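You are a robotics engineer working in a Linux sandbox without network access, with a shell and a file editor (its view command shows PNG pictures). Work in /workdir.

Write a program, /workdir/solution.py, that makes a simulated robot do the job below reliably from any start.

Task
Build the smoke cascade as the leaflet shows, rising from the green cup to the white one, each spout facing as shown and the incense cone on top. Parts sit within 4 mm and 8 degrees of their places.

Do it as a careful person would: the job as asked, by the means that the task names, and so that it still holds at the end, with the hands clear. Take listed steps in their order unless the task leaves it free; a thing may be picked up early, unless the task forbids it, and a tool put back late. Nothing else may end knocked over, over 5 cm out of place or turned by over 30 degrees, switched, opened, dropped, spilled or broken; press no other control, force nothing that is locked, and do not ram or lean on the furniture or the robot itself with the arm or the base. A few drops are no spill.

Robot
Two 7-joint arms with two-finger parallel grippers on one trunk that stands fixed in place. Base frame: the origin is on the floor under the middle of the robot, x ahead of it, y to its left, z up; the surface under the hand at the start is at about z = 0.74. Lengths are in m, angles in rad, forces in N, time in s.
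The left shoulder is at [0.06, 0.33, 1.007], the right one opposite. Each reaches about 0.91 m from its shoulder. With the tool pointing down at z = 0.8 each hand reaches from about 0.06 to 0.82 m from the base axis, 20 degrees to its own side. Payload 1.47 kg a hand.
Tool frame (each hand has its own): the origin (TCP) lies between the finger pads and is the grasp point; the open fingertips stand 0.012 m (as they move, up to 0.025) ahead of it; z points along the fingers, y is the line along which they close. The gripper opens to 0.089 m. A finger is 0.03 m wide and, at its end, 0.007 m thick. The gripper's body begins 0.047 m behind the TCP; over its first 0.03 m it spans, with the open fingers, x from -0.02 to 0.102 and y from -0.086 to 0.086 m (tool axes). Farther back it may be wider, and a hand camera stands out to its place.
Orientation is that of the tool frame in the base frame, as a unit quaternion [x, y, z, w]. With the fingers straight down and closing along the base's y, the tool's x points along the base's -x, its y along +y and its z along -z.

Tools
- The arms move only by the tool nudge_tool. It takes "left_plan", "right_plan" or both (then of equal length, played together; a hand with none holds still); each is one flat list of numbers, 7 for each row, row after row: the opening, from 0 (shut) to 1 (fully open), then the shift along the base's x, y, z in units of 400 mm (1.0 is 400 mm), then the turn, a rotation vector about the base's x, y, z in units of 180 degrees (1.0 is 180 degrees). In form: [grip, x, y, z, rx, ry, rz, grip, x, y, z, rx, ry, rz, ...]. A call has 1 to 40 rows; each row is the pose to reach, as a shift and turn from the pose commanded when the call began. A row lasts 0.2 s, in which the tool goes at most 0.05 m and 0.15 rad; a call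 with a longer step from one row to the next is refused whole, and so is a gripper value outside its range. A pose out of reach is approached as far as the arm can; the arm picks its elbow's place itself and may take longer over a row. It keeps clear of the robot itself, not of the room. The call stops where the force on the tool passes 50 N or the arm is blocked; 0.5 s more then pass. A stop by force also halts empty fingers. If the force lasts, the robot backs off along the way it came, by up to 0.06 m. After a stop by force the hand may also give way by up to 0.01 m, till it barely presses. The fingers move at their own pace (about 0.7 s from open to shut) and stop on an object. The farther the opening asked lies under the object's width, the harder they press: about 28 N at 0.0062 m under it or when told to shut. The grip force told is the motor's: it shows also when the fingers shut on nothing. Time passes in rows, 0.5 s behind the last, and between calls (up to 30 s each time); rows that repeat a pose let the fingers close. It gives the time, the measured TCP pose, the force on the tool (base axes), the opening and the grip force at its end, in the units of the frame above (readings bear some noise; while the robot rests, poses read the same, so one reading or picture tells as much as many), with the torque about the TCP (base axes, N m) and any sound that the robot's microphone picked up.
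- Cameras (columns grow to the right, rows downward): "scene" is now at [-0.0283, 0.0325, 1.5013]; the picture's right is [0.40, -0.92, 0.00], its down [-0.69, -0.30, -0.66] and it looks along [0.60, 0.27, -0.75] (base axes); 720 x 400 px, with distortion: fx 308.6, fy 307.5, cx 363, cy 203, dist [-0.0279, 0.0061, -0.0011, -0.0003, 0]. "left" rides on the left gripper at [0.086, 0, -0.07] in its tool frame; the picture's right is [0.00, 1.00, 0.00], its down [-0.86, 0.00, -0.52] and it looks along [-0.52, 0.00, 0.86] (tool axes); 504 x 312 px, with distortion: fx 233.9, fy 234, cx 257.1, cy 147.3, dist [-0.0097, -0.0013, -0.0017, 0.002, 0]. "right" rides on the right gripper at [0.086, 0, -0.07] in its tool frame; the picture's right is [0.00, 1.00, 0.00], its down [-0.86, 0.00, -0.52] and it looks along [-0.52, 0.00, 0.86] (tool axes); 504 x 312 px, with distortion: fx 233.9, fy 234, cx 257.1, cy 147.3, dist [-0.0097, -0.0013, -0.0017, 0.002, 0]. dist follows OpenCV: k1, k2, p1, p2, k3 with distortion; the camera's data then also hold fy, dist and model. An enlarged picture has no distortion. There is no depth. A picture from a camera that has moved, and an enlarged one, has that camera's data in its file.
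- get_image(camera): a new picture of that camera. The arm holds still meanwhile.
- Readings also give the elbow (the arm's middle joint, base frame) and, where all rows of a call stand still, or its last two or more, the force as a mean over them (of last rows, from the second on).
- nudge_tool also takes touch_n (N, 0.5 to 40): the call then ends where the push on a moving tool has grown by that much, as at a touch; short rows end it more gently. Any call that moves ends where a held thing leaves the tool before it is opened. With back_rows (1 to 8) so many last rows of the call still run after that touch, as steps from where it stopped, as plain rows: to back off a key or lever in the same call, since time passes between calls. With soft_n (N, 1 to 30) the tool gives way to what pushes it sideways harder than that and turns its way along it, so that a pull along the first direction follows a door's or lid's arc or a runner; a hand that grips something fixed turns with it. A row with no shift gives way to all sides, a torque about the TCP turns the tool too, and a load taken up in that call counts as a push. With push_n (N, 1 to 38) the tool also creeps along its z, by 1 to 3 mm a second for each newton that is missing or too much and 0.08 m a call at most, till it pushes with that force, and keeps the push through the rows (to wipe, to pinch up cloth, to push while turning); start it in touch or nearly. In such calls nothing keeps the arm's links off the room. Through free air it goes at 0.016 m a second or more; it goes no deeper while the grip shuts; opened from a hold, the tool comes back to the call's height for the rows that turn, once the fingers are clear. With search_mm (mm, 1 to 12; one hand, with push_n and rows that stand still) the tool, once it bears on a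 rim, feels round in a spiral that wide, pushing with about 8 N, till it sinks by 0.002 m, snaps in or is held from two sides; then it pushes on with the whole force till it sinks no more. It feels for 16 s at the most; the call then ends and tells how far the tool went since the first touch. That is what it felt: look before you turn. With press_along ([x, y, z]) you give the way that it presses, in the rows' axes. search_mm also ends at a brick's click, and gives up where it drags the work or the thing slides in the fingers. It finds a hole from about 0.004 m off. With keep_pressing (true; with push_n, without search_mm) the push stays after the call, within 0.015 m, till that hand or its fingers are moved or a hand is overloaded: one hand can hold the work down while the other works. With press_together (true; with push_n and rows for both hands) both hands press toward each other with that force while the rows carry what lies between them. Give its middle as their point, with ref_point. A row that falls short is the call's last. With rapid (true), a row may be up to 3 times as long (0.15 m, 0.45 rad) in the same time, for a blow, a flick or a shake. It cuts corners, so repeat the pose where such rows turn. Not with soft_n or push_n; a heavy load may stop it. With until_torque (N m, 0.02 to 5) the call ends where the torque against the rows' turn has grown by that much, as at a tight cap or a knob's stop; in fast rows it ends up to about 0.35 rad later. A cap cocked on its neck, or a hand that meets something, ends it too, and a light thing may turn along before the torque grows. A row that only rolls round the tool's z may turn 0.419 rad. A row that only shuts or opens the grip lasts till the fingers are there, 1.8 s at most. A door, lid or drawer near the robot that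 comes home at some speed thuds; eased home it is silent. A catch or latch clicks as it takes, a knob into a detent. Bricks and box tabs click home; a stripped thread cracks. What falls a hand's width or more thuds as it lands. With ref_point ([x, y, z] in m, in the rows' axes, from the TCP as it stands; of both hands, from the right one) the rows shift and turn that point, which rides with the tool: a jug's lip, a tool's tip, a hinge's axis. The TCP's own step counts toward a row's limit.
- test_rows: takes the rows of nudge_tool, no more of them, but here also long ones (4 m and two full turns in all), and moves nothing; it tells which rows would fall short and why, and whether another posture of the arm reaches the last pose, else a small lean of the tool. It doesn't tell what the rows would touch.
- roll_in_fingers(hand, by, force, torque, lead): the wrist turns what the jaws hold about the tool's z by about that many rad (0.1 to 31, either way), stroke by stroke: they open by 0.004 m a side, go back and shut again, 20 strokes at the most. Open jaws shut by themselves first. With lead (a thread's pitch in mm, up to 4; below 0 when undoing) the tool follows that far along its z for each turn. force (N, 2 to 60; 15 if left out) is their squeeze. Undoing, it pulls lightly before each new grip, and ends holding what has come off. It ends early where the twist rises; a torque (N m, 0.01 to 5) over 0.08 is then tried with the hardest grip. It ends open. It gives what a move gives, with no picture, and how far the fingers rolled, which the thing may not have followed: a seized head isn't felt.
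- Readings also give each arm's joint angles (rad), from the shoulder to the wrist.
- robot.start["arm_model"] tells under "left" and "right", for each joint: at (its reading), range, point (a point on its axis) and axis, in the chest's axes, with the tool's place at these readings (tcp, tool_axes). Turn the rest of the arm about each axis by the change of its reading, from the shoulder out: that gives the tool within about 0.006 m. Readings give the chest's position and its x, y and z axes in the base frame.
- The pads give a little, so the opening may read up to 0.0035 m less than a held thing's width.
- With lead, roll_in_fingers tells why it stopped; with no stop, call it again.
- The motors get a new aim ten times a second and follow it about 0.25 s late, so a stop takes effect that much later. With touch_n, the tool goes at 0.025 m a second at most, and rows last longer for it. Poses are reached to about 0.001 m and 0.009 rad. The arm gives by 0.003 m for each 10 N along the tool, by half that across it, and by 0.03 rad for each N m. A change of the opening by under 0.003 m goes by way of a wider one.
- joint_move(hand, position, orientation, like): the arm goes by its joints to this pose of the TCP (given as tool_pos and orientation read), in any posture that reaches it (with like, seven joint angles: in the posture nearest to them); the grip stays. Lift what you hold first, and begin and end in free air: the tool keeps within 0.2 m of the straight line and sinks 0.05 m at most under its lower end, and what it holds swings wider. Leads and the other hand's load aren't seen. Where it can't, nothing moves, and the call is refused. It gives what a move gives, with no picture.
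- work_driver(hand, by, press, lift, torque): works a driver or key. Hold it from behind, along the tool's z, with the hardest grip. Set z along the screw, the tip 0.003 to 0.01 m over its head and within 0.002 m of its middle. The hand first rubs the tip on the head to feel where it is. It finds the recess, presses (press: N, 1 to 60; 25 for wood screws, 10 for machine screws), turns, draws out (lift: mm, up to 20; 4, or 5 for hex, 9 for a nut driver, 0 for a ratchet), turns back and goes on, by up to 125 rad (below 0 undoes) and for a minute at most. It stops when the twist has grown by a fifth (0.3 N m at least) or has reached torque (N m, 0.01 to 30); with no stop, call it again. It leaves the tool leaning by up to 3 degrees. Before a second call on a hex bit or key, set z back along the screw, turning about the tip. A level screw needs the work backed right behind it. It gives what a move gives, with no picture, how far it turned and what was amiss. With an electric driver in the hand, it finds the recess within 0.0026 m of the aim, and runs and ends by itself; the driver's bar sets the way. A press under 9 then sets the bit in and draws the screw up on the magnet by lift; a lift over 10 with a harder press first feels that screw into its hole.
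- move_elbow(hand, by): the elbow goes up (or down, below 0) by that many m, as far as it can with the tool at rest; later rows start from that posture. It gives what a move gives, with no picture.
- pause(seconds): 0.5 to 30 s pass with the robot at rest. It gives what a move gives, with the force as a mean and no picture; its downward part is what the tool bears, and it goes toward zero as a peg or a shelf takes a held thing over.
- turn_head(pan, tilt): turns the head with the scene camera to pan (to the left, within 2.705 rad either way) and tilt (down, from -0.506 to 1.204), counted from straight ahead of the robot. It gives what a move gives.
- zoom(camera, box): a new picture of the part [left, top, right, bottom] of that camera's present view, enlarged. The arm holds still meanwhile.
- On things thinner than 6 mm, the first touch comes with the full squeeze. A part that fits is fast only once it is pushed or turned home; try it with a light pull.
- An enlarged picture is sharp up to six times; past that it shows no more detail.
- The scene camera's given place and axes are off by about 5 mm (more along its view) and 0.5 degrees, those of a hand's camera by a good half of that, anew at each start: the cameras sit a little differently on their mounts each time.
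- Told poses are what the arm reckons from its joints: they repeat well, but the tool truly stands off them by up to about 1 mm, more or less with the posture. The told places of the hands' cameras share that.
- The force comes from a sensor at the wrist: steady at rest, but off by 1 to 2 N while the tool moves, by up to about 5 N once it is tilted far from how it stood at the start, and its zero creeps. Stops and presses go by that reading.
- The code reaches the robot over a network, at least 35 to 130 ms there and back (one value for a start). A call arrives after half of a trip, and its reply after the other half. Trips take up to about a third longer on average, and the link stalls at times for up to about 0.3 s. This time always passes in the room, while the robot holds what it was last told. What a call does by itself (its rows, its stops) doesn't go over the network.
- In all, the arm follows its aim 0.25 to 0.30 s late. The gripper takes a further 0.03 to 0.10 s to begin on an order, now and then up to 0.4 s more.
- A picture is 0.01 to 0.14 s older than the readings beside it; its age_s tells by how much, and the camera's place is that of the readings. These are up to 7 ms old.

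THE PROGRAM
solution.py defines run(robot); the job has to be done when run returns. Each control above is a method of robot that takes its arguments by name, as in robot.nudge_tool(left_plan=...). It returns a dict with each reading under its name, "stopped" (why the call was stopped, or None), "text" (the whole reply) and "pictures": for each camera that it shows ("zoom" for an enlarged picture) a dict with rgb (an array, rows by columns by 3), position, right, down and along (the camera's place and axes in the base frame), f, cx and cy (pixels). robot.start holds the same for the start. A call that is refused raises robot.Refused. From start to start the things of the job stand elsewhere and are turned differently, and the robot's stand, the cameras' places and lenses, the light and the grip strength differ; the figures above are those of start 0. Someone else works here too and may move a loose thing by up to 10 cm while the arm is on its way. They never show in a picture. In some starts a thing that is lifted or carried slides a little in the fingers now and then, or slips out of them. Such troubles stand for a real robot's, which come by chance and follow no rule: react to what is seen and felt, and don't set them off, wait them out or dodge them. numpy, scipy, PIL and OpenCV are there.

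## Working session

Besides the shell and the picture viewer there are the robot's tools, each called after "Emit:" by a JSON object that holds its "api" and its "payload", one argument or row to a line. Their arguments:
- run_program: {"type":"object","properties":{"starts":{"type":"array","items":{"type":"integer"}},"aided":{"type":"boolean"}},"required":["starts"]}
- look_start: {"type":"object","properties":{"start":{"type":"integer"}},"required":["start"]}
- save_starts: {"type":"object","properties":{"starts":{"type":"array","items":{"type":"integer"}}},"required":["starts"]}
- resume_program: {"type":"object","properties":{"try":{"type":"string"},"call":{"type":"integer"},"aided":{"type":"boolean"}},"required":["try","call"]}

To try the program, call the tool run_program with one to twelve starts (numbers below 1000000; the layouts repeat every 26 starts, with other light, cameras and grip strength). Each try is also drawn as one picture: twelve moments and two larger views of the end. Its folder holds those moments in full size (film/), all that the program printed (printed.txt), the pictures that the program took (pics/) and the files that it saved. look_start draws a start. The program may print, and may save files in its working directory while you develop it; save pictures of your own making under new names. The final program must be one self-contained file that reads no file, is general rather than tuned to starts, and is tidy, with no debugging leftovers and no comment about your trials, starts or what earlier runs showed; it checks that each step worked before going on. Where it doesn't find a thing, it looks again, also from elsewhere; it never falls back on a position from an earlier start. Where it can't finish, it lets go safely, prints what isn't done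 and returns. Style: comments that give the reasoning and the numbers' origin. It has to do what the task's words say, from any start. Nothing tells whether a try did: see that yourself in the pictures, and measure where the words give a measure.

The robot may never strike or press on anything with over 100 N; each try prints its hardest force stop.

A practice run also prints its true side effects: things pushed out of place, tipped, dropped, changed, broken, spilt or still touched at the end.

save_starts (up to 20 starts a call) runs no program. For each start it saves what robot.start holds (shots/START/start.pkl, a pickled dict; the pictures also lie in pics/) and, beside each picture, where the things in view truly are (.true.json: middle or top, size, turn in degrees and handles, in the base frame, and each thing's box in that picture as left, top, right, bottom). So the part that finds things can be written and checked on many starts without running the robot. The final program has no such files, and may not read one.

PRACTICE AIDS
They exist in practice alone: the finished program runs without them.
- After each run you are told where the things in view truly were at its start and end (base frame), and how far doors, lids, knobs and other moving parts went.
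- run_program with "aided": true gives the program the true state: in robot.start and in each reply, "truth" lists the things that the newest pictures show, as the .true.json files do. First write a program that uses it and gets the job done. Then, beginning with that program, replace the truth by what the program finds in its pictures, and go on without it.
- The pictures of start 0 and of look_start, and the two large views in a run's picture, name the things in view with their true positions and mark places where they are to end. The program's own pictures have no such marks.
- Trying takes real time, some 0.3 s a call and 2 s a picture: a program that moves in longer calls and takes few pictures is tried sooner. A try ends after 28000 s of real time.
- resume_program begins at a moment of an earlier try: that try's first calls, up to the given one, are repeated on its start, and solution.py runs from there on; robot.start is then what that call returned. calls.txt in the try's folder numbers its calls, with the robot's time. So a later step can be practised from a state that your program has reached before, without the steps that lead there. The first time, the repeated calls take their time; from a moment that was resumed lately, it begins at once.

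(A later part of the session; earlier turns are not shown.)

```bash
cd /workdir/dev; ls; wc -l src/*; cat mk.sh; cat src/a_geo.py src/b_models.py
```

```text
all0.png
all1.png
all2.png
base.py
basin_fit.pkl
d.sh
ed.py
fit_basin.py
fit_fing.py
fit_parts.py
fit_parts2.py
fitlib.py
geo.py
lib.py
mk.sh
mot0.py
q.py
sheet.py
show.py
slides.py
src
src_old
stats.py
t1.py
t2.py
t3.py
v.png
v2.png
x1.py
x2.py
x3.py
x4.py
x5.py
z_data.py
z_dev.py
  189 src/a_geo.py
   99 src/b_models.py
  177 src/c_vision.py
  224 src/d_arm.py
  386 src/e_bench.py
  556 src/f_job.py
 1631 total
#!/bin/bash
cd /workdir/dev
if [ "$1" = final ]; then cat src/[a-y]_*.py > ../solution.py; else cat src/[a-y]_*.py z_dev.py $1 > ../solution.py; fi
python3 -m py_compile ../solution.py && wc -l ../solution.py
import collections
import contextlib
import copy
import itertools
import operator

import cv2
import numpy as np
from scipy.spatial.transform import Rotation

MM = 0.001
DEG = np.pi / 180
UP = np.array([0.0, 0.0, 1.0])
first = operator.itemgetter(0)


# ---------------------------------------------------------------- poses (4 x 4)

def pose(shift=(0, 0, 0), turn=(0, 0, 0)):
    """A pose from a position and a rotation vector."""
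    T = np.eye(4)
    T[:3, :3] = cv2.Rodrigues(np.array(turn, float))[0]
    T[:3, 3] = shift
    return T


def upright(x, y, z, yaw=0.0):
    return pose((x, y, z), (0, 0, yaw))


def inv(T):
    I = np.eye(4)
    I[:3, :3] = T[:3, :3].T
    I[:3, 3] = -T[:3, :3].T @ T[:3, 3]
    return I


def apply(T, points):
    return np.asarray(points) @ T[:3, :3].T + T[:3, 3]


def shifted(T, by):
    T = T.copy()
    T[:3, 3] += by
    return T


def turned(T, turn, about):
    """T turned by a rotation vector about a point, both in the base frame."""
    return pose(about, turn) @ pose(-np.asarray(about)) @ T


def turn_between(A, B):
    """The rotation vector, in base axes, that takes A's orientation to B's."""
    return Rotation.from_matrix(B[:3, :3] @ A[:3, :3].T).as_rotvec()


def swing(a, b):
    """The shortest rotation vector that takes direction a to direction b."""
    axis = np.cross(a, b)
    return unit(axis) * np.arctan2(norm(axis), np.dot(a, b))


def yaw_of(T):
    return np.arctan2(T[1, 0] - T[0, 1], T[0, 0] + T[1, 1])


def lean_of(T):
    return np.arccos(np.clip(T[2, 2], -1, 1))


def wrap(angle, period=2 * np.pi):
    return (angle + period / 2) % period - period / 2


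def norm(v):
    return np.linalg.norm(v, axis=-1)


def unit(v):
    return v / np.maximum(norm(v), 1e-12)[..., None]


def grid(*axes):
    return np.stack(np.meshgrid(*axes, indexing="ij"), -1).reshape(-1, len(axes))


# ---------------------------------------------------------------- meshes

class Mesh:
    """Skins stretched over stacks of rings (given in mm), and lines drawn on them."""

    def __init__(self, stacks, lines=(), sharp=60):
        vertices, faces, count = [], [], 0
        for stack in stacks:
            stack = np.array(stack, float)
            index = count + np.arange(stack[..., 0].size).reshape(stack.shape[:2])
            a, b = index[:-1], np.roll(index, -1, 1)[:-1]
            d, c = index[1:], np.roll(index, -1, 1)[1:]
            faces += [np.stack(t, -1).reshape(-1, 3) for t in ((a, b, c), (a, c, d))]
            vertices.append(stack.reshape(-1, 3))
            count += index.size
        lines = np.array(lines, float).reshape(-1, 3)
        self.V = np.vstack(vertices + [lines]) * MM
        self.F = np.vstack(faces)
        self.lines = count + np.arange(len(lines)).reshape(-1, 2)
        corners = self.V[self.F]
        cross = np.cross(corners[:, 1] - corners[:, 0], corners[:, 2] - corners[:, 0])
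        self.area = norm(cross) / 2
        self.normal = cross / np.maximum(2 * self.area, 1e-30)[:, None]
        self.centre = corners.mean(1)
        # After sorting, the two faces that share an edge follow each other.
        ends = np.sort(self.F[:, [0, 1, 1, 2, 2, 0]].reshape(-1, 2), 1)
        order = np.lexsort(ends.T)
        pair = np.flatnonzero((ends[order[1:]] == ends[order[:-1]]).all(1))
        self.edges = ends[order[pair]]
        self.sides = np.stack([order[pair] // 3, order[pair + 1] // 3], 1)
        self.crease = self.normal[self.sides].prod(1).sum(1) < np.cos(sharp * DEG)

    def moved(self, T):
        mesh = copy.copy(self)
        mesh.V, mesh.centre, mesh.normal = apply(T, self.V), apply(T, self.centre), self.normal @ T[:3, :3].T
        return mesh

    def hides(self, eye, points):
        """Which of the points this mesh covers as seen from eye (all in its own frame)."""
        front = ((eye - self.centre) * self.normal).sum(1) > 0
        a, b, c = (self.V[self.F[front, k]] - eye for k in range(3))
        rays = points - eye
        hit = np.ones((len(rays), len(a)), bool)
        for p, q in ((a, b), (b, c), (c, a)):
            hit &= rays @ np.cross(p, q).T <= 0
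        ray, face = np.nonzero(hit)
        normal = self.normal[front][face]
        share = (normal * a[face]).sum(1) / ((normal * rays[ray]).sum(1) - 1e-15)
        hidden = np.zeros(len(rays), bool)
        hidden[ray[(share > 0) & ((1 - share) * norm(rays[ray]) > 0.4 * MM)]] = True
        return hidden

    def cloud(self, spacing):
        """Points about spacing apart on the skin, the face that it stands on left out."""
        faces = self.V[self.F[self.centre[:, 2] > 0.1 * MM]]
        cuts = np.ceil(norm(faces - np.roll(faces, 1, 1)).max(1) / spacing).astype(int)
        points = []
        for n in np.unique(cuts):
            shares = np.array([(i, j, n - i - j) for i in range(n + 1) for j in range(n + 1 - i)])
            points.append((shares / n @ faces[cuts == n]).reshape(-1, 3))
        points = np.vstack(points)
        return points[np.unique(np.round(points / spacing), axis=0, return_index=True)[1]]


def circle(radius, z, n=32, x=0.0, y=0.0, lobes=0.0):
    """A ring; lobes is the depth of the eight scallops of a cup's rim, as a share of radius."""
    a = np.arange(n) * 2 * np.pi / n
    r = max(radius, 0.01) * (1 - lobes * (1 - np.cos(8 * a)) / 2)
    return np.stack([x + r * np.cos(a), y + r * np.sin(a), np.full(n, float(z))], 1)


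def square(half, z, n=32, x=0.0, y=0.0):
    ring = circle(1, 0, n)
    return ring / np.abs(ring).max(1, keepdims=True) * half + [x, y, z]


def oblong(a, b, z, cut=0.01, steps=2):
    """A ring of half sides a and b whose corners are cut, or with more steps rounded."""
    t = (np.arange(4)[:, None] + np.linspace(0, 1, steps)).ravel() * np.pi / 2
    sx, sy = np.repeat([1, -1, -1, 1], steps), np.repeat([1, 1, -1, -1], steps)
    return np.stack([sx * (a - cut) + cut * np.cos(t), sy * (b - cut) + cut * np.sin(t),
                     np.full(len(t), float(z))], 1)


def capped(rings):
    def shrunk(ring):
        return ring.mean(0) + (ring - ring.mean(0)) * 1e-3
    rings = [np.array(ring, float) for ring in rings]
    return [shrunk(rings[0])] + rings + [shrunk(rings[-1])]


def block(x0, x1, y0, y1, z0, z1):
    return capped([[(x0, y0, z), (x1, y0, z), (x1, y1, z), (x0, y1, z)] for z in (z0, z1)])


def lathe(profile, n=32):
    return [circle(r, z, n) for r, z in profile]


def loop(points):
    return [(p, q) for p, q in zip(points, np.roll(points, -1, 0))]



# ---------------------------------------------------------------- the kit
# Sizes in mm, measured by fitting these shapes to enlarged pictures of the kit.

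TABLE = 0.74                    # height of the work surface, from the robot's description
STEM_FOOT = 8.0                 # a stem's foot above the table, in the holder as in the basin
SOCKET_TOP = 28.0               # the mouths of the basin's sockets
CUP_DEPTH = 11.0                # how far a stem enters a cup's foot
CUP_RIM = 32.3
COLLAR_SEAT = 18.0              # where the collar's foot rests in the white cup
COLLAR_TOP, POCKET_FLOOR = 27.3, 21.3
SLOTS = (-69, -23, 23, 69)      # the holes along the holder

# The leaflet's steps, lowest tier first: stem and its length, its socket in the basin's
# frame, cup and its radius, and the way its spout faces there (each toward the cup below).
TIERS = (("shortest", 50, (44, -18), "green", 29.0, -90 * DEG),
         ("short", 74, (0, -18), "yellow", 27.2, 0.0),
         ("long", 98, (0, 26), "blue", 25.4, -90 * DEG),
         ("longest", 122, (-44, 26), "white", 23.6, 0.0))


def basin_mesh():
    dish = lathe([(0, 0), (80, 0), (84, 8), (87, 18.5), (86.4, 19.9), (85, 20.5), (83.6, 19.9),
                  (83, 18.5), (78, 8), (72, 4), (0, 4)], 48)
    sockets = [[circle(16, 4, 32, x, y), circle(14.15, SOCKET_TOP, 32, x, y),
                square(8, SOCKET_TOP, 32, x, y), square(6.2, SOCKET_TOP - 2, 32, x, y),
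                square(6.2, STEM_FOOT, 32, x, y)] for _, _, (x, y), *_ in TIERS]
    return Mesh([dish] + sockets, sharp=40)


def holder_mesh():
    mouths = [line for x in SLOTS for line in loop(oblong(8, 8, 24.01)[::2] + [x, 0, 0])]
    return Mesh([block(-95, 95, -25, 25, 0, 24)], mouths)


def leaflet_mesh():
    """A 420 x 300 board that leans back by 30 degrees, with the frames of its pictures."""
    def on_board(y, up, out=0.0):
        return np.array([up * 0.5 - out * 0.866, y, up * 0.866 + out * 0.5 + 3])
    board = capped([[on_board(y, up, out) for y, up in ((-210, 0), (-210, 300), (210, 300), (210, 0))]
                    for out in (-4, 0)])
    frames = [(on_board(-200, up, 0.1), on_board(200, up, 0.1)) for up in (95, 182.5, 271)]
    return Mesh([board], frames)


def stem_mesh(length):
    """12 mm square, all edges bevelled by 1.2 mm."""
    return Mesh([capped([oblong(4.8, 4.8, 0), oblong(6, 6, 1.2, 1.2), oblong(6, 6, length - 1.2, 1.2),
                         oblong(4.8, 4.8, length)])])


def cup_mesh(R):
    """A scalloped bowl on a foot with a square hole; its open spout points along x."""
    n = 48
    foot = [circle(0, CUP_DEPTH, n), square(6.2, CUP_DEPTH, n), square(6.2, 2, n), square(8, 0, n),
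            circle(13.1, 0, n), circle(13.1, 12, n)]
    wall = [(R - 3.5, 19.3, 0.4), (R - 0.3, 24, 0.83), (R, CUP_RIM - 1.1, 1),
            (R - 0.33, CUP_RIM - 0.33, 1), (R - 1.1, CUP_RIM, 1), (R - 1.9, CUP_RIM, 1),
            (R - 2.67, CUP_RIM - 0.33, 1), (R - 3, CUP_RIM - 1.1, 1), (R - 4, 25, 0.6),
            (R - 8, 20, 0), (0, 16, 0)]

    def gutter(x, half, low, high):
        return [(x, half, low), (x, half, high), (x, half - 2.5, high), (x, half - 2.5, low + 1.9),
                (x, 2.5 - half, low + 1.9), (x, 2.5 - half, high), (x, -half, high), (x, -half, low)]
    return Mesh([foot + [circle(r, z, n, lobes=0.07 * share) for r, z, share in wall],
                 capped([gutter(R - 3, 6.5, 21.5, 31.35), gutter(R + 11, 5.05, 21.25, 25.2)])])


def collar_mesh():
    return Mesh([lathe([(0, 0), (11.2, 0), (11.2, 2.4), (9.85, 4.2), (9.85, 12.2), (12.05, 15.1),
                        (12.05, COLLAR_TOP), (9.4, COLLAR_TOP), (8.25, COLLAR_TOP - 1.3),
                        (8.25, POCKET_FLOOR), (2.95, POCKET_FLOOR), (2.95, 1)])], sharp=45)


def cone_mesh():
    return Mesh([lathe([(0, 0), (7.53, 0), (7.53, 17.2), (5.5, 27.5), (1.2, 36.6), (0, 36.6)])])


def fingertip(width):
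    """How far ahead of the TCP the fingers end: they swing on links 55 mm long."""
    return np.sqrt(0.055 ** 2 - (width / 2 - 0.009) ** 2) - 0.0315


def finger_mesh(width, linkage=False):
    """Both fingers in the tool frame: pad, plate, the bar that backs it and, where it only
    matters what they hide, a block for the linkage."""
    y, tip = width / 2 / MM, fingertip(width) / MM

    def plate(half, z0, z1, y0, y1, corner):
        ring = oblong(half, (z1 - z0) / 2, 0, corner, 5)
        return capped([np.stack([ring[:, 0], np.full(len(ring), side), (z0 + z1) / 2 - ring[:, 1]], 1)
                       for side in (y0, y1)])
    finger = [plate(15.3, tip - 38, tip - 1, y + 0.08, y + 2, 5),
              plate(15.35, tip - 40, tip, y + 2, y + 6.9, 3.5),
              plate(7.4, tip - 50, tip - 8.2, y + 6.9, y + 13.8, 5.5)]
    if linkage:
        finger.append(block(-15, 15, y + 3, y + 45, -80, tip - 34))
    return Mesh(finger + [np.array(stack) * [-1, -1, 1] for stack in finger])
```

```bash
cd /workdir/dev; cat src/c_vision.py src/d_arm.py
```

```text
# ---------------------------------------------------------------- pictures

def camera_pose(picture):
    T = pose(picture["position"])
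    u, _, vt = np.linalg.svd(np.stack([picture[k] for k in ("right", "down", "along")], 1))
    T[:3, :3] = u @ vt
    return T


def box_round(camera, T, points):
    """The zoom box, of the picture's own shape, that shows the points from camera pose T."""
    size = np.array(camera["rgb"].shape[1::-1])
    q = apply(inv(T), points)
    uv = q[:, :2] / np.maximum(q[:, 2:], 0.01) * camera["f"] + [camera["cx"], camera["cy"]]
    low, high = np.clip(uv.min(0), 0, size), np.clip(uv.max(0), 0, size)
    half = size / 2 * np.clip(((high - low) / size).max(), 1 / 6, 1)
    middle = np.clip((low + high) / 2, half, size - half)
    return np.r_[middle - half, middle + half]


def sample(image, uv):
    """An image's values at pixel positions of any shape; zero outside."""
    flat = uv.astype(np.float32, copy=False).reshape(-1, uv.shape[-2], 2)
    parts = [cv2.remap(image, flat[i:i + 30000], None, cv2.INTER_LINEAR)
             for i in range(0, len(flat), 30000)]
    return np.concatenate(parts).reshape(uv.shape[:-1] + image.shape[2:])


class View:
    """An enlarged, hence undistorted, picture and the camera's pose for it."""

    def __init__(self, picture, T):
        self.T, self.eye = T, T[:3, 3]
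        self.f, self.centre = picture["f"], np.array([picture["cx"], picture["cy"]])
        self.rgb = picture["rgb"].astype(np.float32)
        self.size = np.array(self.rgb.shape[1::-1])
        self.hand = []          # (mesh, pose) of the fingers and of what they hold
        self.fields = {}

    def project(self, points):
        q = (points - self.eye) @ self.T[:3, :3]
        return q[..., :2] / np.maximum(q[..., 2:], 0.01) * self.f + self.centre

    def shows(self, points):
        uv = self.project(points)
        return ((uv > 3) & (uv < self.size - 4)).all(-1)

    def scale(self, point):
        """Pixels to the metre at that point."""
        return self.f / max((point - self.eye) @ self.T[:3, 2], 0.05)

    def field(self, blur):
        """The direction of the colour edges at that blur (px), as cos and sin of twice the
        angle: near length 1 on an edge, whether faint or strong, near 0 on a plain surface."""
        blur = 1.3 ** round(np.log(max(blur, 0.8)) / np.log(1.3))
        if blur not in self.fields:
            image = cv2.GaussianBlur(self.rgb, (0, 0), blur)
            # So scaled, a slope reads as the step in grey levels across the edge.
            gx, gy = (cv2.Sobel(image, cv2.CV_32F, *d) * np.float32(0.3 * np.hypot(blur, 1))
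                      for d in ((1, 0), (0, 1)))
            xx, yy, xy = (gx * gx).mean(2), (gy * gy).mean(2), (gx * gy).mean(2)
            faint = 2.5 + 0.025 * image.mean(2)
            self.fields[blur] = np.dstack([xx - yy, 2 * xy]) / (xx + yy + faint ** 2)[..., None]
        return self.fields[blur]


def outline(view, mesh, T, others=(), count=200):
    """Evenly spread points on the visible edges of a mesh at pose T, and the edges' normals
    in the picture. others are (mesh, pose) of things that may stand in the way."""
    eye = apply(inv(T), view.eye)
    front = (((eye - mesh.centre) * mesh.normal).sum(1) > 0)[mesh.sides]
    drawn = (front[:, 0] != front[:, 1]) | (mesh.crease & front.any(1))
    ends = mesh.V[np.vstack([mesh.edges[drawn], mesh.lines])]
    along = np.diff(view.project(apply(T, ends)), axis=1)[:, 0]
    length = np.minimum(norm(along), 2000)
    total = np.cumsum(length)
    marks = (np.arange(count) + 0.5) / count * total[-1]
    k = np.searchsorted(total, marks)
    share = ((total[k] - marks) / length[k])[:, None]
    own = ends[k, 0] * share + ends[k, 1] * (1 - share)
    points = apply(T, own)
    seen = ~mesh.hides(eye, own)
    for other, place in others:
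        back = inv(place)
        seen[seen] = ~other.hides(apply(back, view.eye), apply(back, points[seen]))
    return points[seen], unit(along[k[seen]])[:, ::-1] * [1, -1]


def agreement(view, points, normals, shifts, blur):
    """How well the picture's edges run along an outline (1 at best), for each shift of it."""
    q = ((points - view.eye) @ view.T[:3, :3]).astype(np.float32)
    d = (shifts @ view.T[:3, :3]).astype(np.float32)
    depth = np.float32(view.f) / (q[:, 2] + d[:, 2:])
    uv = np.dstack([(q[:, k] + d[:, k:k + 1]) * depth + np.float32(view.centre[k]) for k in (0, 1)])
    twice = np.stack([normals[:, 0] ** 2 - normals[:, 1] ** 2, 2 * normals.prod(1)], 1)
    return sample(view.field(blur), uv).reshape(len(d), -1) @ twice.astype(np.float32).ravel() / len(q)


def search(view, mesh, poses, shifts, step, others=(), count=150):
    """The agreement for every pose (rows) and shift (columns), these about step apart."""
    scores = np.zeros((len(poses), len(shifts)))
    for row, T in zip(scores, poses):
        points, normals = outline(view, mesh, T, others, count)
        if len(points) > count / 15:
            row[:] = agreement(view, points, normals, shifts, 0.4 * step * view.scale(points.mean(0)))
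    return scores


def best_of(shots, poses, shifts, step):
    scores = sum(search(view, mesh, poses, shifts, step, others) for view, mesh, others in shots)
    i, j = np.unravel_index(scores.argmax(), scores.shape)
    return shifted(poses[i], shifts[j])


def nearest_edges(view, uv, normals, window):
    """The offsets (px) along the normals to the nearest clear colour edges, and their weights."""
    if "soft" not in view.fields:
        view.fields["soft"] = cv2.GaussianBlur(view.rgb, (0, 0), 0.7)
    s = np.arange(-window - 1, window + 1.01, 0.5)
    line = uv[:, None] + normals[:, None] * s[:, None]
    aside = normals[:, None, ::-1] * [1.5, -1.5]
    profile = sum(cv2.remap(view.fields["soft"], (line + k * aside).astype(np.float32), None,
                            cv2.INTER_CUBIC, borderMode=cv2.BORDER_REPLICATE) for k in (-1, 0, 1)) / 3
    slope = norm(profile[:, 2:] - profile[:, :-2]) / np.sqrt(3)
    left, middle, right, s = slope[:, :-2], slope[:, 1:-1], slope[:, 2:], s[2:-2]
    merit = ((middle >= right) & (middle > left)) * np.minimum(middle, 10) * np.exp(-0.8 * (s / window) ** 2)
    at = np.arange(len(uv)), merit.argmax(1)
    a, b, c = left[at], middle[at], right[at]
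    offset = s[at[1]] + np.clip(0.25 * (a - c) / (a - 2 * b + c - 1e-9), -0.5, 0.5)
    return offset, (merit[at] > 0) * (b > 1.5) * b * b / (b * b + 9)


def fit(shots, T, frame, slack, expected=None):
    """The pose near T that lays the outlines of shots (view, mesh, others) on the edges of
    their pictures. slack says how far it may shift along and turn about the axes of frame,
    as standard deviations from the expected pose (T, unless given)."""
    home = inv(frame) @ (T if expected is None else expected)
    for window in (1.5 * MM, 1.0 * MM, 0.7 * MM, 0.5 * MM, 0.5 * MM):
        rows = []
        for view, mesh, others in shots:
            points, normals = outline(view, mesh, T, others, 400)
            inside = view.shows(points)
            points, normals = points[inside], normals[inside]
            if len(points) < 10:
                continue
            width = max(2.0, window * view.scale(points.mean(0)))
            uv = view.project(points)
            offset, weight = nearest_edges(view, uv, normals, width)
            lever = points - frame[:3, 3]
            moves = list(frame[:3, :3].T) + [np.cross(axis, lever) for axis in frame[:3, :3].T]
            slopes = [((view.project(points + 1e-6 * m) - uv) * normals).sum(1) * 1e6 for m in moves]
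            rows.append(np.column_stack(slopes + [offset, weight, np.full(len(uv), width)]))
        if not rows:
            break
        rows = np.vstack(rows)
        J, (offset, weight, width) = rows[:, :6], rows[:, 6:].T
        gone = inv(frame) @ T @ inv(home)
        gone = np.r_[gone[:3, 3], turn_between(np.eye(4), gone)]
        hold, change = 1 / np.maximum(slack, 1e-6) ** 2, np.zeros(6)
        for round_ in range(8):     # Cauchy weights shed the edges of other things
            w = weight / (1 + (round_ > 0) * ((offset - J @ change) / (0.25 * width)) ** 2)
            change = np.linalg.solve(J.T @ (J * w[:, None]) + np.diag(hold), J.T @ (w * offset) - hold * gone)
        T = frame @ pose(change[:3], change[3:]) @ inv(frame) @ T
    return T


def match(view, mesh, T, others=()):
    """The agreement at fine detail, and the share of the whole outline that is in sight."""
    whole = len(outline(view, mesh, T, (), 400)[0])
    points, normals = outline(view, mesh, T, others, 400)
    inside = view.shows(points)
    if inside.sum() < 10:
        return 0.0, 0.0
    blur = 0.25 * MM * view.scale(points.mean(0))
    return agreement(view, points[inside], normals[inside], np.zeros((1, 3)), blur)[0], inside.sum() / whole


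# ---------------------------------------------------------------- the arms

WIDEST = 0.0888                 # the gripper's full opening
PLAY = 0.005                    # each finger's distance from a part on the way down to it
LET_GO = 0.003                  # and on leaving it in the cascade, where room is short
SQUEEZE = 0.005                 # asked under a part's width: about 20 N
DOWN = pose(turn=(0, np.pi, 0))
MOUNT = pose((0.086, 0, -0.0703), (0, -31.13 * DEG, 0)) @ pose(turn=(0, 0, np.pi / 2))


class Trouble(Exception):
    """A step did not work; the message says what was seen or felt."""


def tool_at(point, yaw, tilt=0.0):
    """A tool pose with the fingers down. They point away from the camera's side by tilt,
    and at yaw 0 the camera rides on the robot's side."""
    return pose(point, (0, 0, yaw)) @ pose(turn=(0, -tilt, 0)) @ DOWN


def pinch(point, yaw, tilt, width, offset, depth):
    """Such a pose that has the point between the pads, offset from their middle and at depth
    from the fingertips."""
    return tool_at(point, yaw, tilt) @ pose((offset, 0, depth - fingertip(width)))


def hull(narrow, wide):
    """Boxes in the tool frame (low and high corners; y for one side) that hold the gripper
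    at all openings from narrow to wide. The sizes are from side views of it."""
    y0, y1, tip = narrow / 2 / MM, wide / 2 / MM, fingertip(narrow) / MM
    boxes = np.array([(-15.5, 15.5, y0, y1 + 7, tip - 40, tip),         # plate
                      (-8, 8, y0, y1 + 14, tip - 50, tip - 8),          # its backing
                      (-15, 15, y0, y1 + 20, -60, tip - 36),            # the linkage, in steps
                      (-15, 15, y0, y1 + 34, -80, tip - 46),
                      (-10, 10, y0, y1 + 53, -90, tip - 53),
                      (-25, 35, -55, 55, -100, -43),                    # body
                      (-42, 42, -55, 55, -250, -100),                   # body and wrist
                      (-60, -30, -20, 20, -122, -82),                   # plug
                      (70, 115, -16, 16, -102, -62),                    # camera
                      (35, 85, -6, 6, -130, -88)]) * MM                 # its strut
    return boxes[:, 0::2], boxes[:, 1::2]


def lowest(T, boxes):
    """The height over the table of boxes at pose T (mirrored in y)."""
    middle, half = (boxes[1] + boxes[0]) / 2, (boxes[1] - boxes[0]) / 2
    mirrored = middle @ T[2, :3] - 2 * np.maximum(middle[:, 1] * T[2, 1], 0)
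    return (mirrored - half @ np.abs(T[2, :3])).min() + T[2, 3] - TABLE


def gap(T, boxes, cloud):
    """The least distance from such boxes to the points of a cloud, each less its doubt
    (the fourth column), and their height over the table."""
    middle, half, height = (boxes[1] + boxes[0]) / 2, (boxes[1] - boxes[0]) / 2, lowest(T, boxes)
    near = cloud[cloud[:, 2] + cloud[:, 3] > TABLE + height - 0.03]
    x, y, z = apply(inv(T), near[:, :3]).T
    least = min(np.min(np.maximum(np.maximum(abs(x - m[0]) - h[0], abs(abs(y) - m[1]) - h[1]),
                                  abs(z - m[2]) - h[2]) - near[:, 3], initial=0.03)
                for m, h in zip(middle, half))
    return least, height


def hand_gap(T, narrow, wide, cloud):
    """The same for the gripper. Past 35 degrees of tilt the wrist joints come low too."""
    gaps = [gap(T, hull(narrow, wide), cloud)]
    if T[2, 2] > -np.cos(35 * DEG):
        gaps.append(gap(T, np.array([[(-0.12, -0.12, -0.32)], [(0.12, 0.12, -0.19)]]), cloud))
    return np.min(gaps, 0)


class Arm:
    def __init__(self, robot, side):
        self.robot, self.side, self.reply = robot, side, robot.start
        self.sign = 1 if side == "left" else -1
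        self.shoulder = np.array([0.06, 0.33 * self.sign, 1.007])
        self.rest = tool_at((0.26, 0.52 * self.sign, 1.09), 0.76 * self.sign + np.pi)
        self.mount = MOUNT          # the camera's true place on the tool, once measured
        self.offset = np.zeros(3)   # between the tool's place by the camera and by the readings
        self.aim = self.measured()  # the commanded pose, from which rows are counted
        self.opening = self.width()
        self.load, self.grip = None, None       # the held part and its pose in the tool frame

    def reading(self, name):
        return self.reply[f"{self.side}_{name}"]

    def width(self):
        return self.reading("width")

    def squeezes(self):
        """Empty fingers get to the opening that was asked, and then the motor rests."""
        return self.reading("gripper_force") > 3 and self.width() > self.opening + 0.8 * MM

    def measured(self):
        return pose(self.reading("tool_pos") + self.offset,
                    Rotation.from_quat(self.reading("orientation")).as_rotvec())

    def posture(self, T):
        """The reach left at pose T, and the last joint's turn there (0 with the camera on
        the far side). From the arm's model: the wrist lies 0.247 m behind the TCP and
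        0.076 m off the tool's axis, and at most 0.649 m from the shoulder."""
        z = T[:3, 2]
        span = T[:3, 3] - 0.247 * z - self.shoulder
        out = unit(span - (span @ z) * z)
        reach = norm(span - 0.076 * out)
        return min(0.649 - reach, reach - 0.2), np.arctan2(-out @ T[:3, 1], out @ T[:3, 0])

    def reaches(self, T):
        """The last joint stops at 3.05 rad; the rest of that is for the elbow's own drift."""
        reach, roll = self.posture(T)
        return reach > 0.01 and abs(roll) < 2.7

    def room(self, T, cloud):
        """The gap of the hand and its load to the things at pose T, and to the table."""
        gaps = [hand_gap(T, self.width(), self.width(), cloud)]
        if self.load:
            gaps.append(gap(T @ self.grip, (self.load.corners[:1], self.load.corners[-1:]), cloud))
        return np.min(gaps, 0)

    def line(self, A, B, step=0.04, turn_step=0.13):
        """Poses on the straight way from A to B, turning the way round that the wrist can."""
        def parts(T):
            lean = swing(-UP, T[:3, 2])
            bearing = np.arctan2(*(T[:3, 3] - self.shoulder)[1::-1])
            roll = self.posture(T)[1]
            if abs(roll) > 2.7:     # near half a turn only the joint's reading tells which way round
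                joint = -self.sign * self.reading("joint angles")[6]
                roll = joint + wrap(roll - joint)
            return lean, yaw_of(pose(turn=-lean) @ T @ DOWN), bearing - roll
        (lean0, yaw0, free0), (lean1, yaw1, free1) = parts(A), parts(B)
        turn = free1 - free0 + wrap(yaw1 - yaw0 - free1 + free0)
        way = B[:3, 3] - A[:3, 3]
        n = int(max(norm(way) / step, np.hypot(turn, norm(lean1 - lean0)) / turn_step)) + 1
        return [pose(A[:3, 3] + way * t, lean0 + (lean1 - lean0) * t) @ upright(0, 0, 0, yaw0 + turn * t) @ DOWN
                for t in np.arange(1, n + 1) / n]

    def rows(self, poses):
        grip = np.clip(self.opening / WIDEST, 0, 1)
        return {f"{self.side}_plan": [float(x) for T in poses for x in
                                      (grip, *(T - self.aim)[:3, 3] / 0.4, *turn_between(self.aim, T) / np.pi)]}

    def move(self, T, step=0.04):
        """Straight to T through free air; the last row is repeated to let the arm settle."""
        poses = self.line(self.aim, T, step) + [T]
        for i in range(0, len(poses), 40):
            self.reply = self.robot.nudge_tool(**self.rows(poses[i:i + 40]))
            self.aim, at = poses[i:i + 40][-1], self.measured()
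            if self.reply["stopped"] or norm((at - self.aim)[:3, 3]) > 5 * MM or norm(turn_between(at, self.aim)) > 0.05:
                self.aim = at
                raise Trouble(f"the {self.side} arm: {self.reply['stopped'] or 'it fell short'}")

    def can_follow(self, stops):
        """Asks the robot whether it can go from stop to stop without falling short."""
        poses = [T for A, B in zip([self.aim] + stops, stops) for T in self.line(A, B, 0.15, 0.5)]
        return "fall short" not in self.robot.test_rows(**self.rows(poses[:40]))["text"]

    def ready(self):
        """Goes by its joints to a pose high before the shoulder, with the upper arm straight
        up. On straight ways the elbow wanders, till the first joint may meet its stop."""
        self.reply = self.robot.joint_move(hand=self.side, position=[0.53, 0.33 * self.sign, 1.07],
                                           orientation=[1, 0, 0, 0], like=[0, 0, 0, 1.78, 0, 1.4, 0])
        self.aim = self.measured()

    def lower(self, depth, force):
        """Down by depth or until something pushes back by force; returns what is left of depth."""
        T = shifted(self.aim, -UP * depth)
        self.reply = self.robot.nudge_tool(**self.rows(self.line(self.aim, T, 3 * MM)[-40:]), touch_n=force)
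        at = self.measured()
        self.aim = shifted(T, UP * (at[2, 3] - T[2, 3])) if self.reply["stopped"] else T
        return at[2, 3] - T[2, 3]

    def ease(self, height, zero):
        """Feels its way straight up or down to a height of the TCP, and returns how far it
        stayed short. Aiming 2.5 mm ahead pushes with 4 to 5 N. The hand gives way to side
        forces (counted from zero) at about the arm's own stiffness, and where it sticks it
        rocks a little to each side, as one does with a tight peg."""
        way, stalls = np.sign(height - self.aim[2, 3]), 0
        left = (height - self.measured()[2, 3]) * way
        while left > -2.5 * MM * (way < 0) and stalls < (5 if left > 1.5 * MM else 1):
            side = (self.reading("wrist_force") - zero) * [1, 1, 0]
            rock = np.array([(0, 0, 0), (0, 0, 0), (1, 0, 0), (-1.5, 1, 0), (0.5, -2, 0)][stalls]) * 0.7 * MM
            T = shifted(self.aim, side * 0.3 * MM * (norm(side) > 0.4) + rock)
            T[2, 3] = height + way * (2.5 * MM - left)
            self.move(T)
            before, left = left, (height - self.measured()[2, 3]) * way
            stalls = stalls + 1 if before - left < 0.6 * MM else 0
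        return left

    def open_to(self, width):
        self.opening = min(width, WIDEST)
        self.reply = self.robot.nudge_tool(**self.rows([self.aim] * 2))

    def zoom(self, box):
        """A picture from the hand. Its camera data are finer than the tool's readings, so
        the tool's pose is taken from them."""
        picture = self.robot.zoom(camera=self.side, box=[float(b) for b in box])["pictures"]["zoom"]
        self.aim = camera_pose(picture) @ inv(MOUNT)
        self.offset = self.aim[:3, 3] - self.reading("tool_pos")
        view = View(picture, self.aim @ self.mount)
        view.hand = [(finger_mesh(self.width(), linkage=True), self.aim)]
        if self.load:
            view.hand.append((self.load.mesh, self.aim @ self.grip))
        return view

    def look(self, points):
        return self.zoom(box_round(self.robot.start["pictures"][self.side], self.aim @ self.mount, points))

    def calibrate(self):
        """Measures how the camera sits on its mount from the fingers at three openings."""
        shots = []
        for width in (0.014, 0.04, 0.066):
            self.open_to(width)
            view = self.look(grid((-0.02, 0.02), (-0.05, 0.05), (-0.005, 0.026)) @ self.aim[:3, :3].T + self.aim[:3, 3])
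            view.T, view.eye = MOUNT, MOUNT[:3, 3]
            shots.append((view, finger_mesh(self.width()), ()))
        shifts = grid(*[np.arange(-13, 14) * MM] * 3)
        T = best_of(shots, [np.eye(4)], shifts, MM)
        # The spread is that which the robot's description gives for the mount, or a little more.
        T = fit(shots, T, MOUNT, np.r_[[5 * MM] * 3, [0.3 * DEG] * 3], np.eye(4))
        good = np.mean([match(view, mesh, T)[0] for view, mesh, _ in shots]) > 0.35
        if good:
            self.mount = inv(T) @ MOUNT
        return good
```

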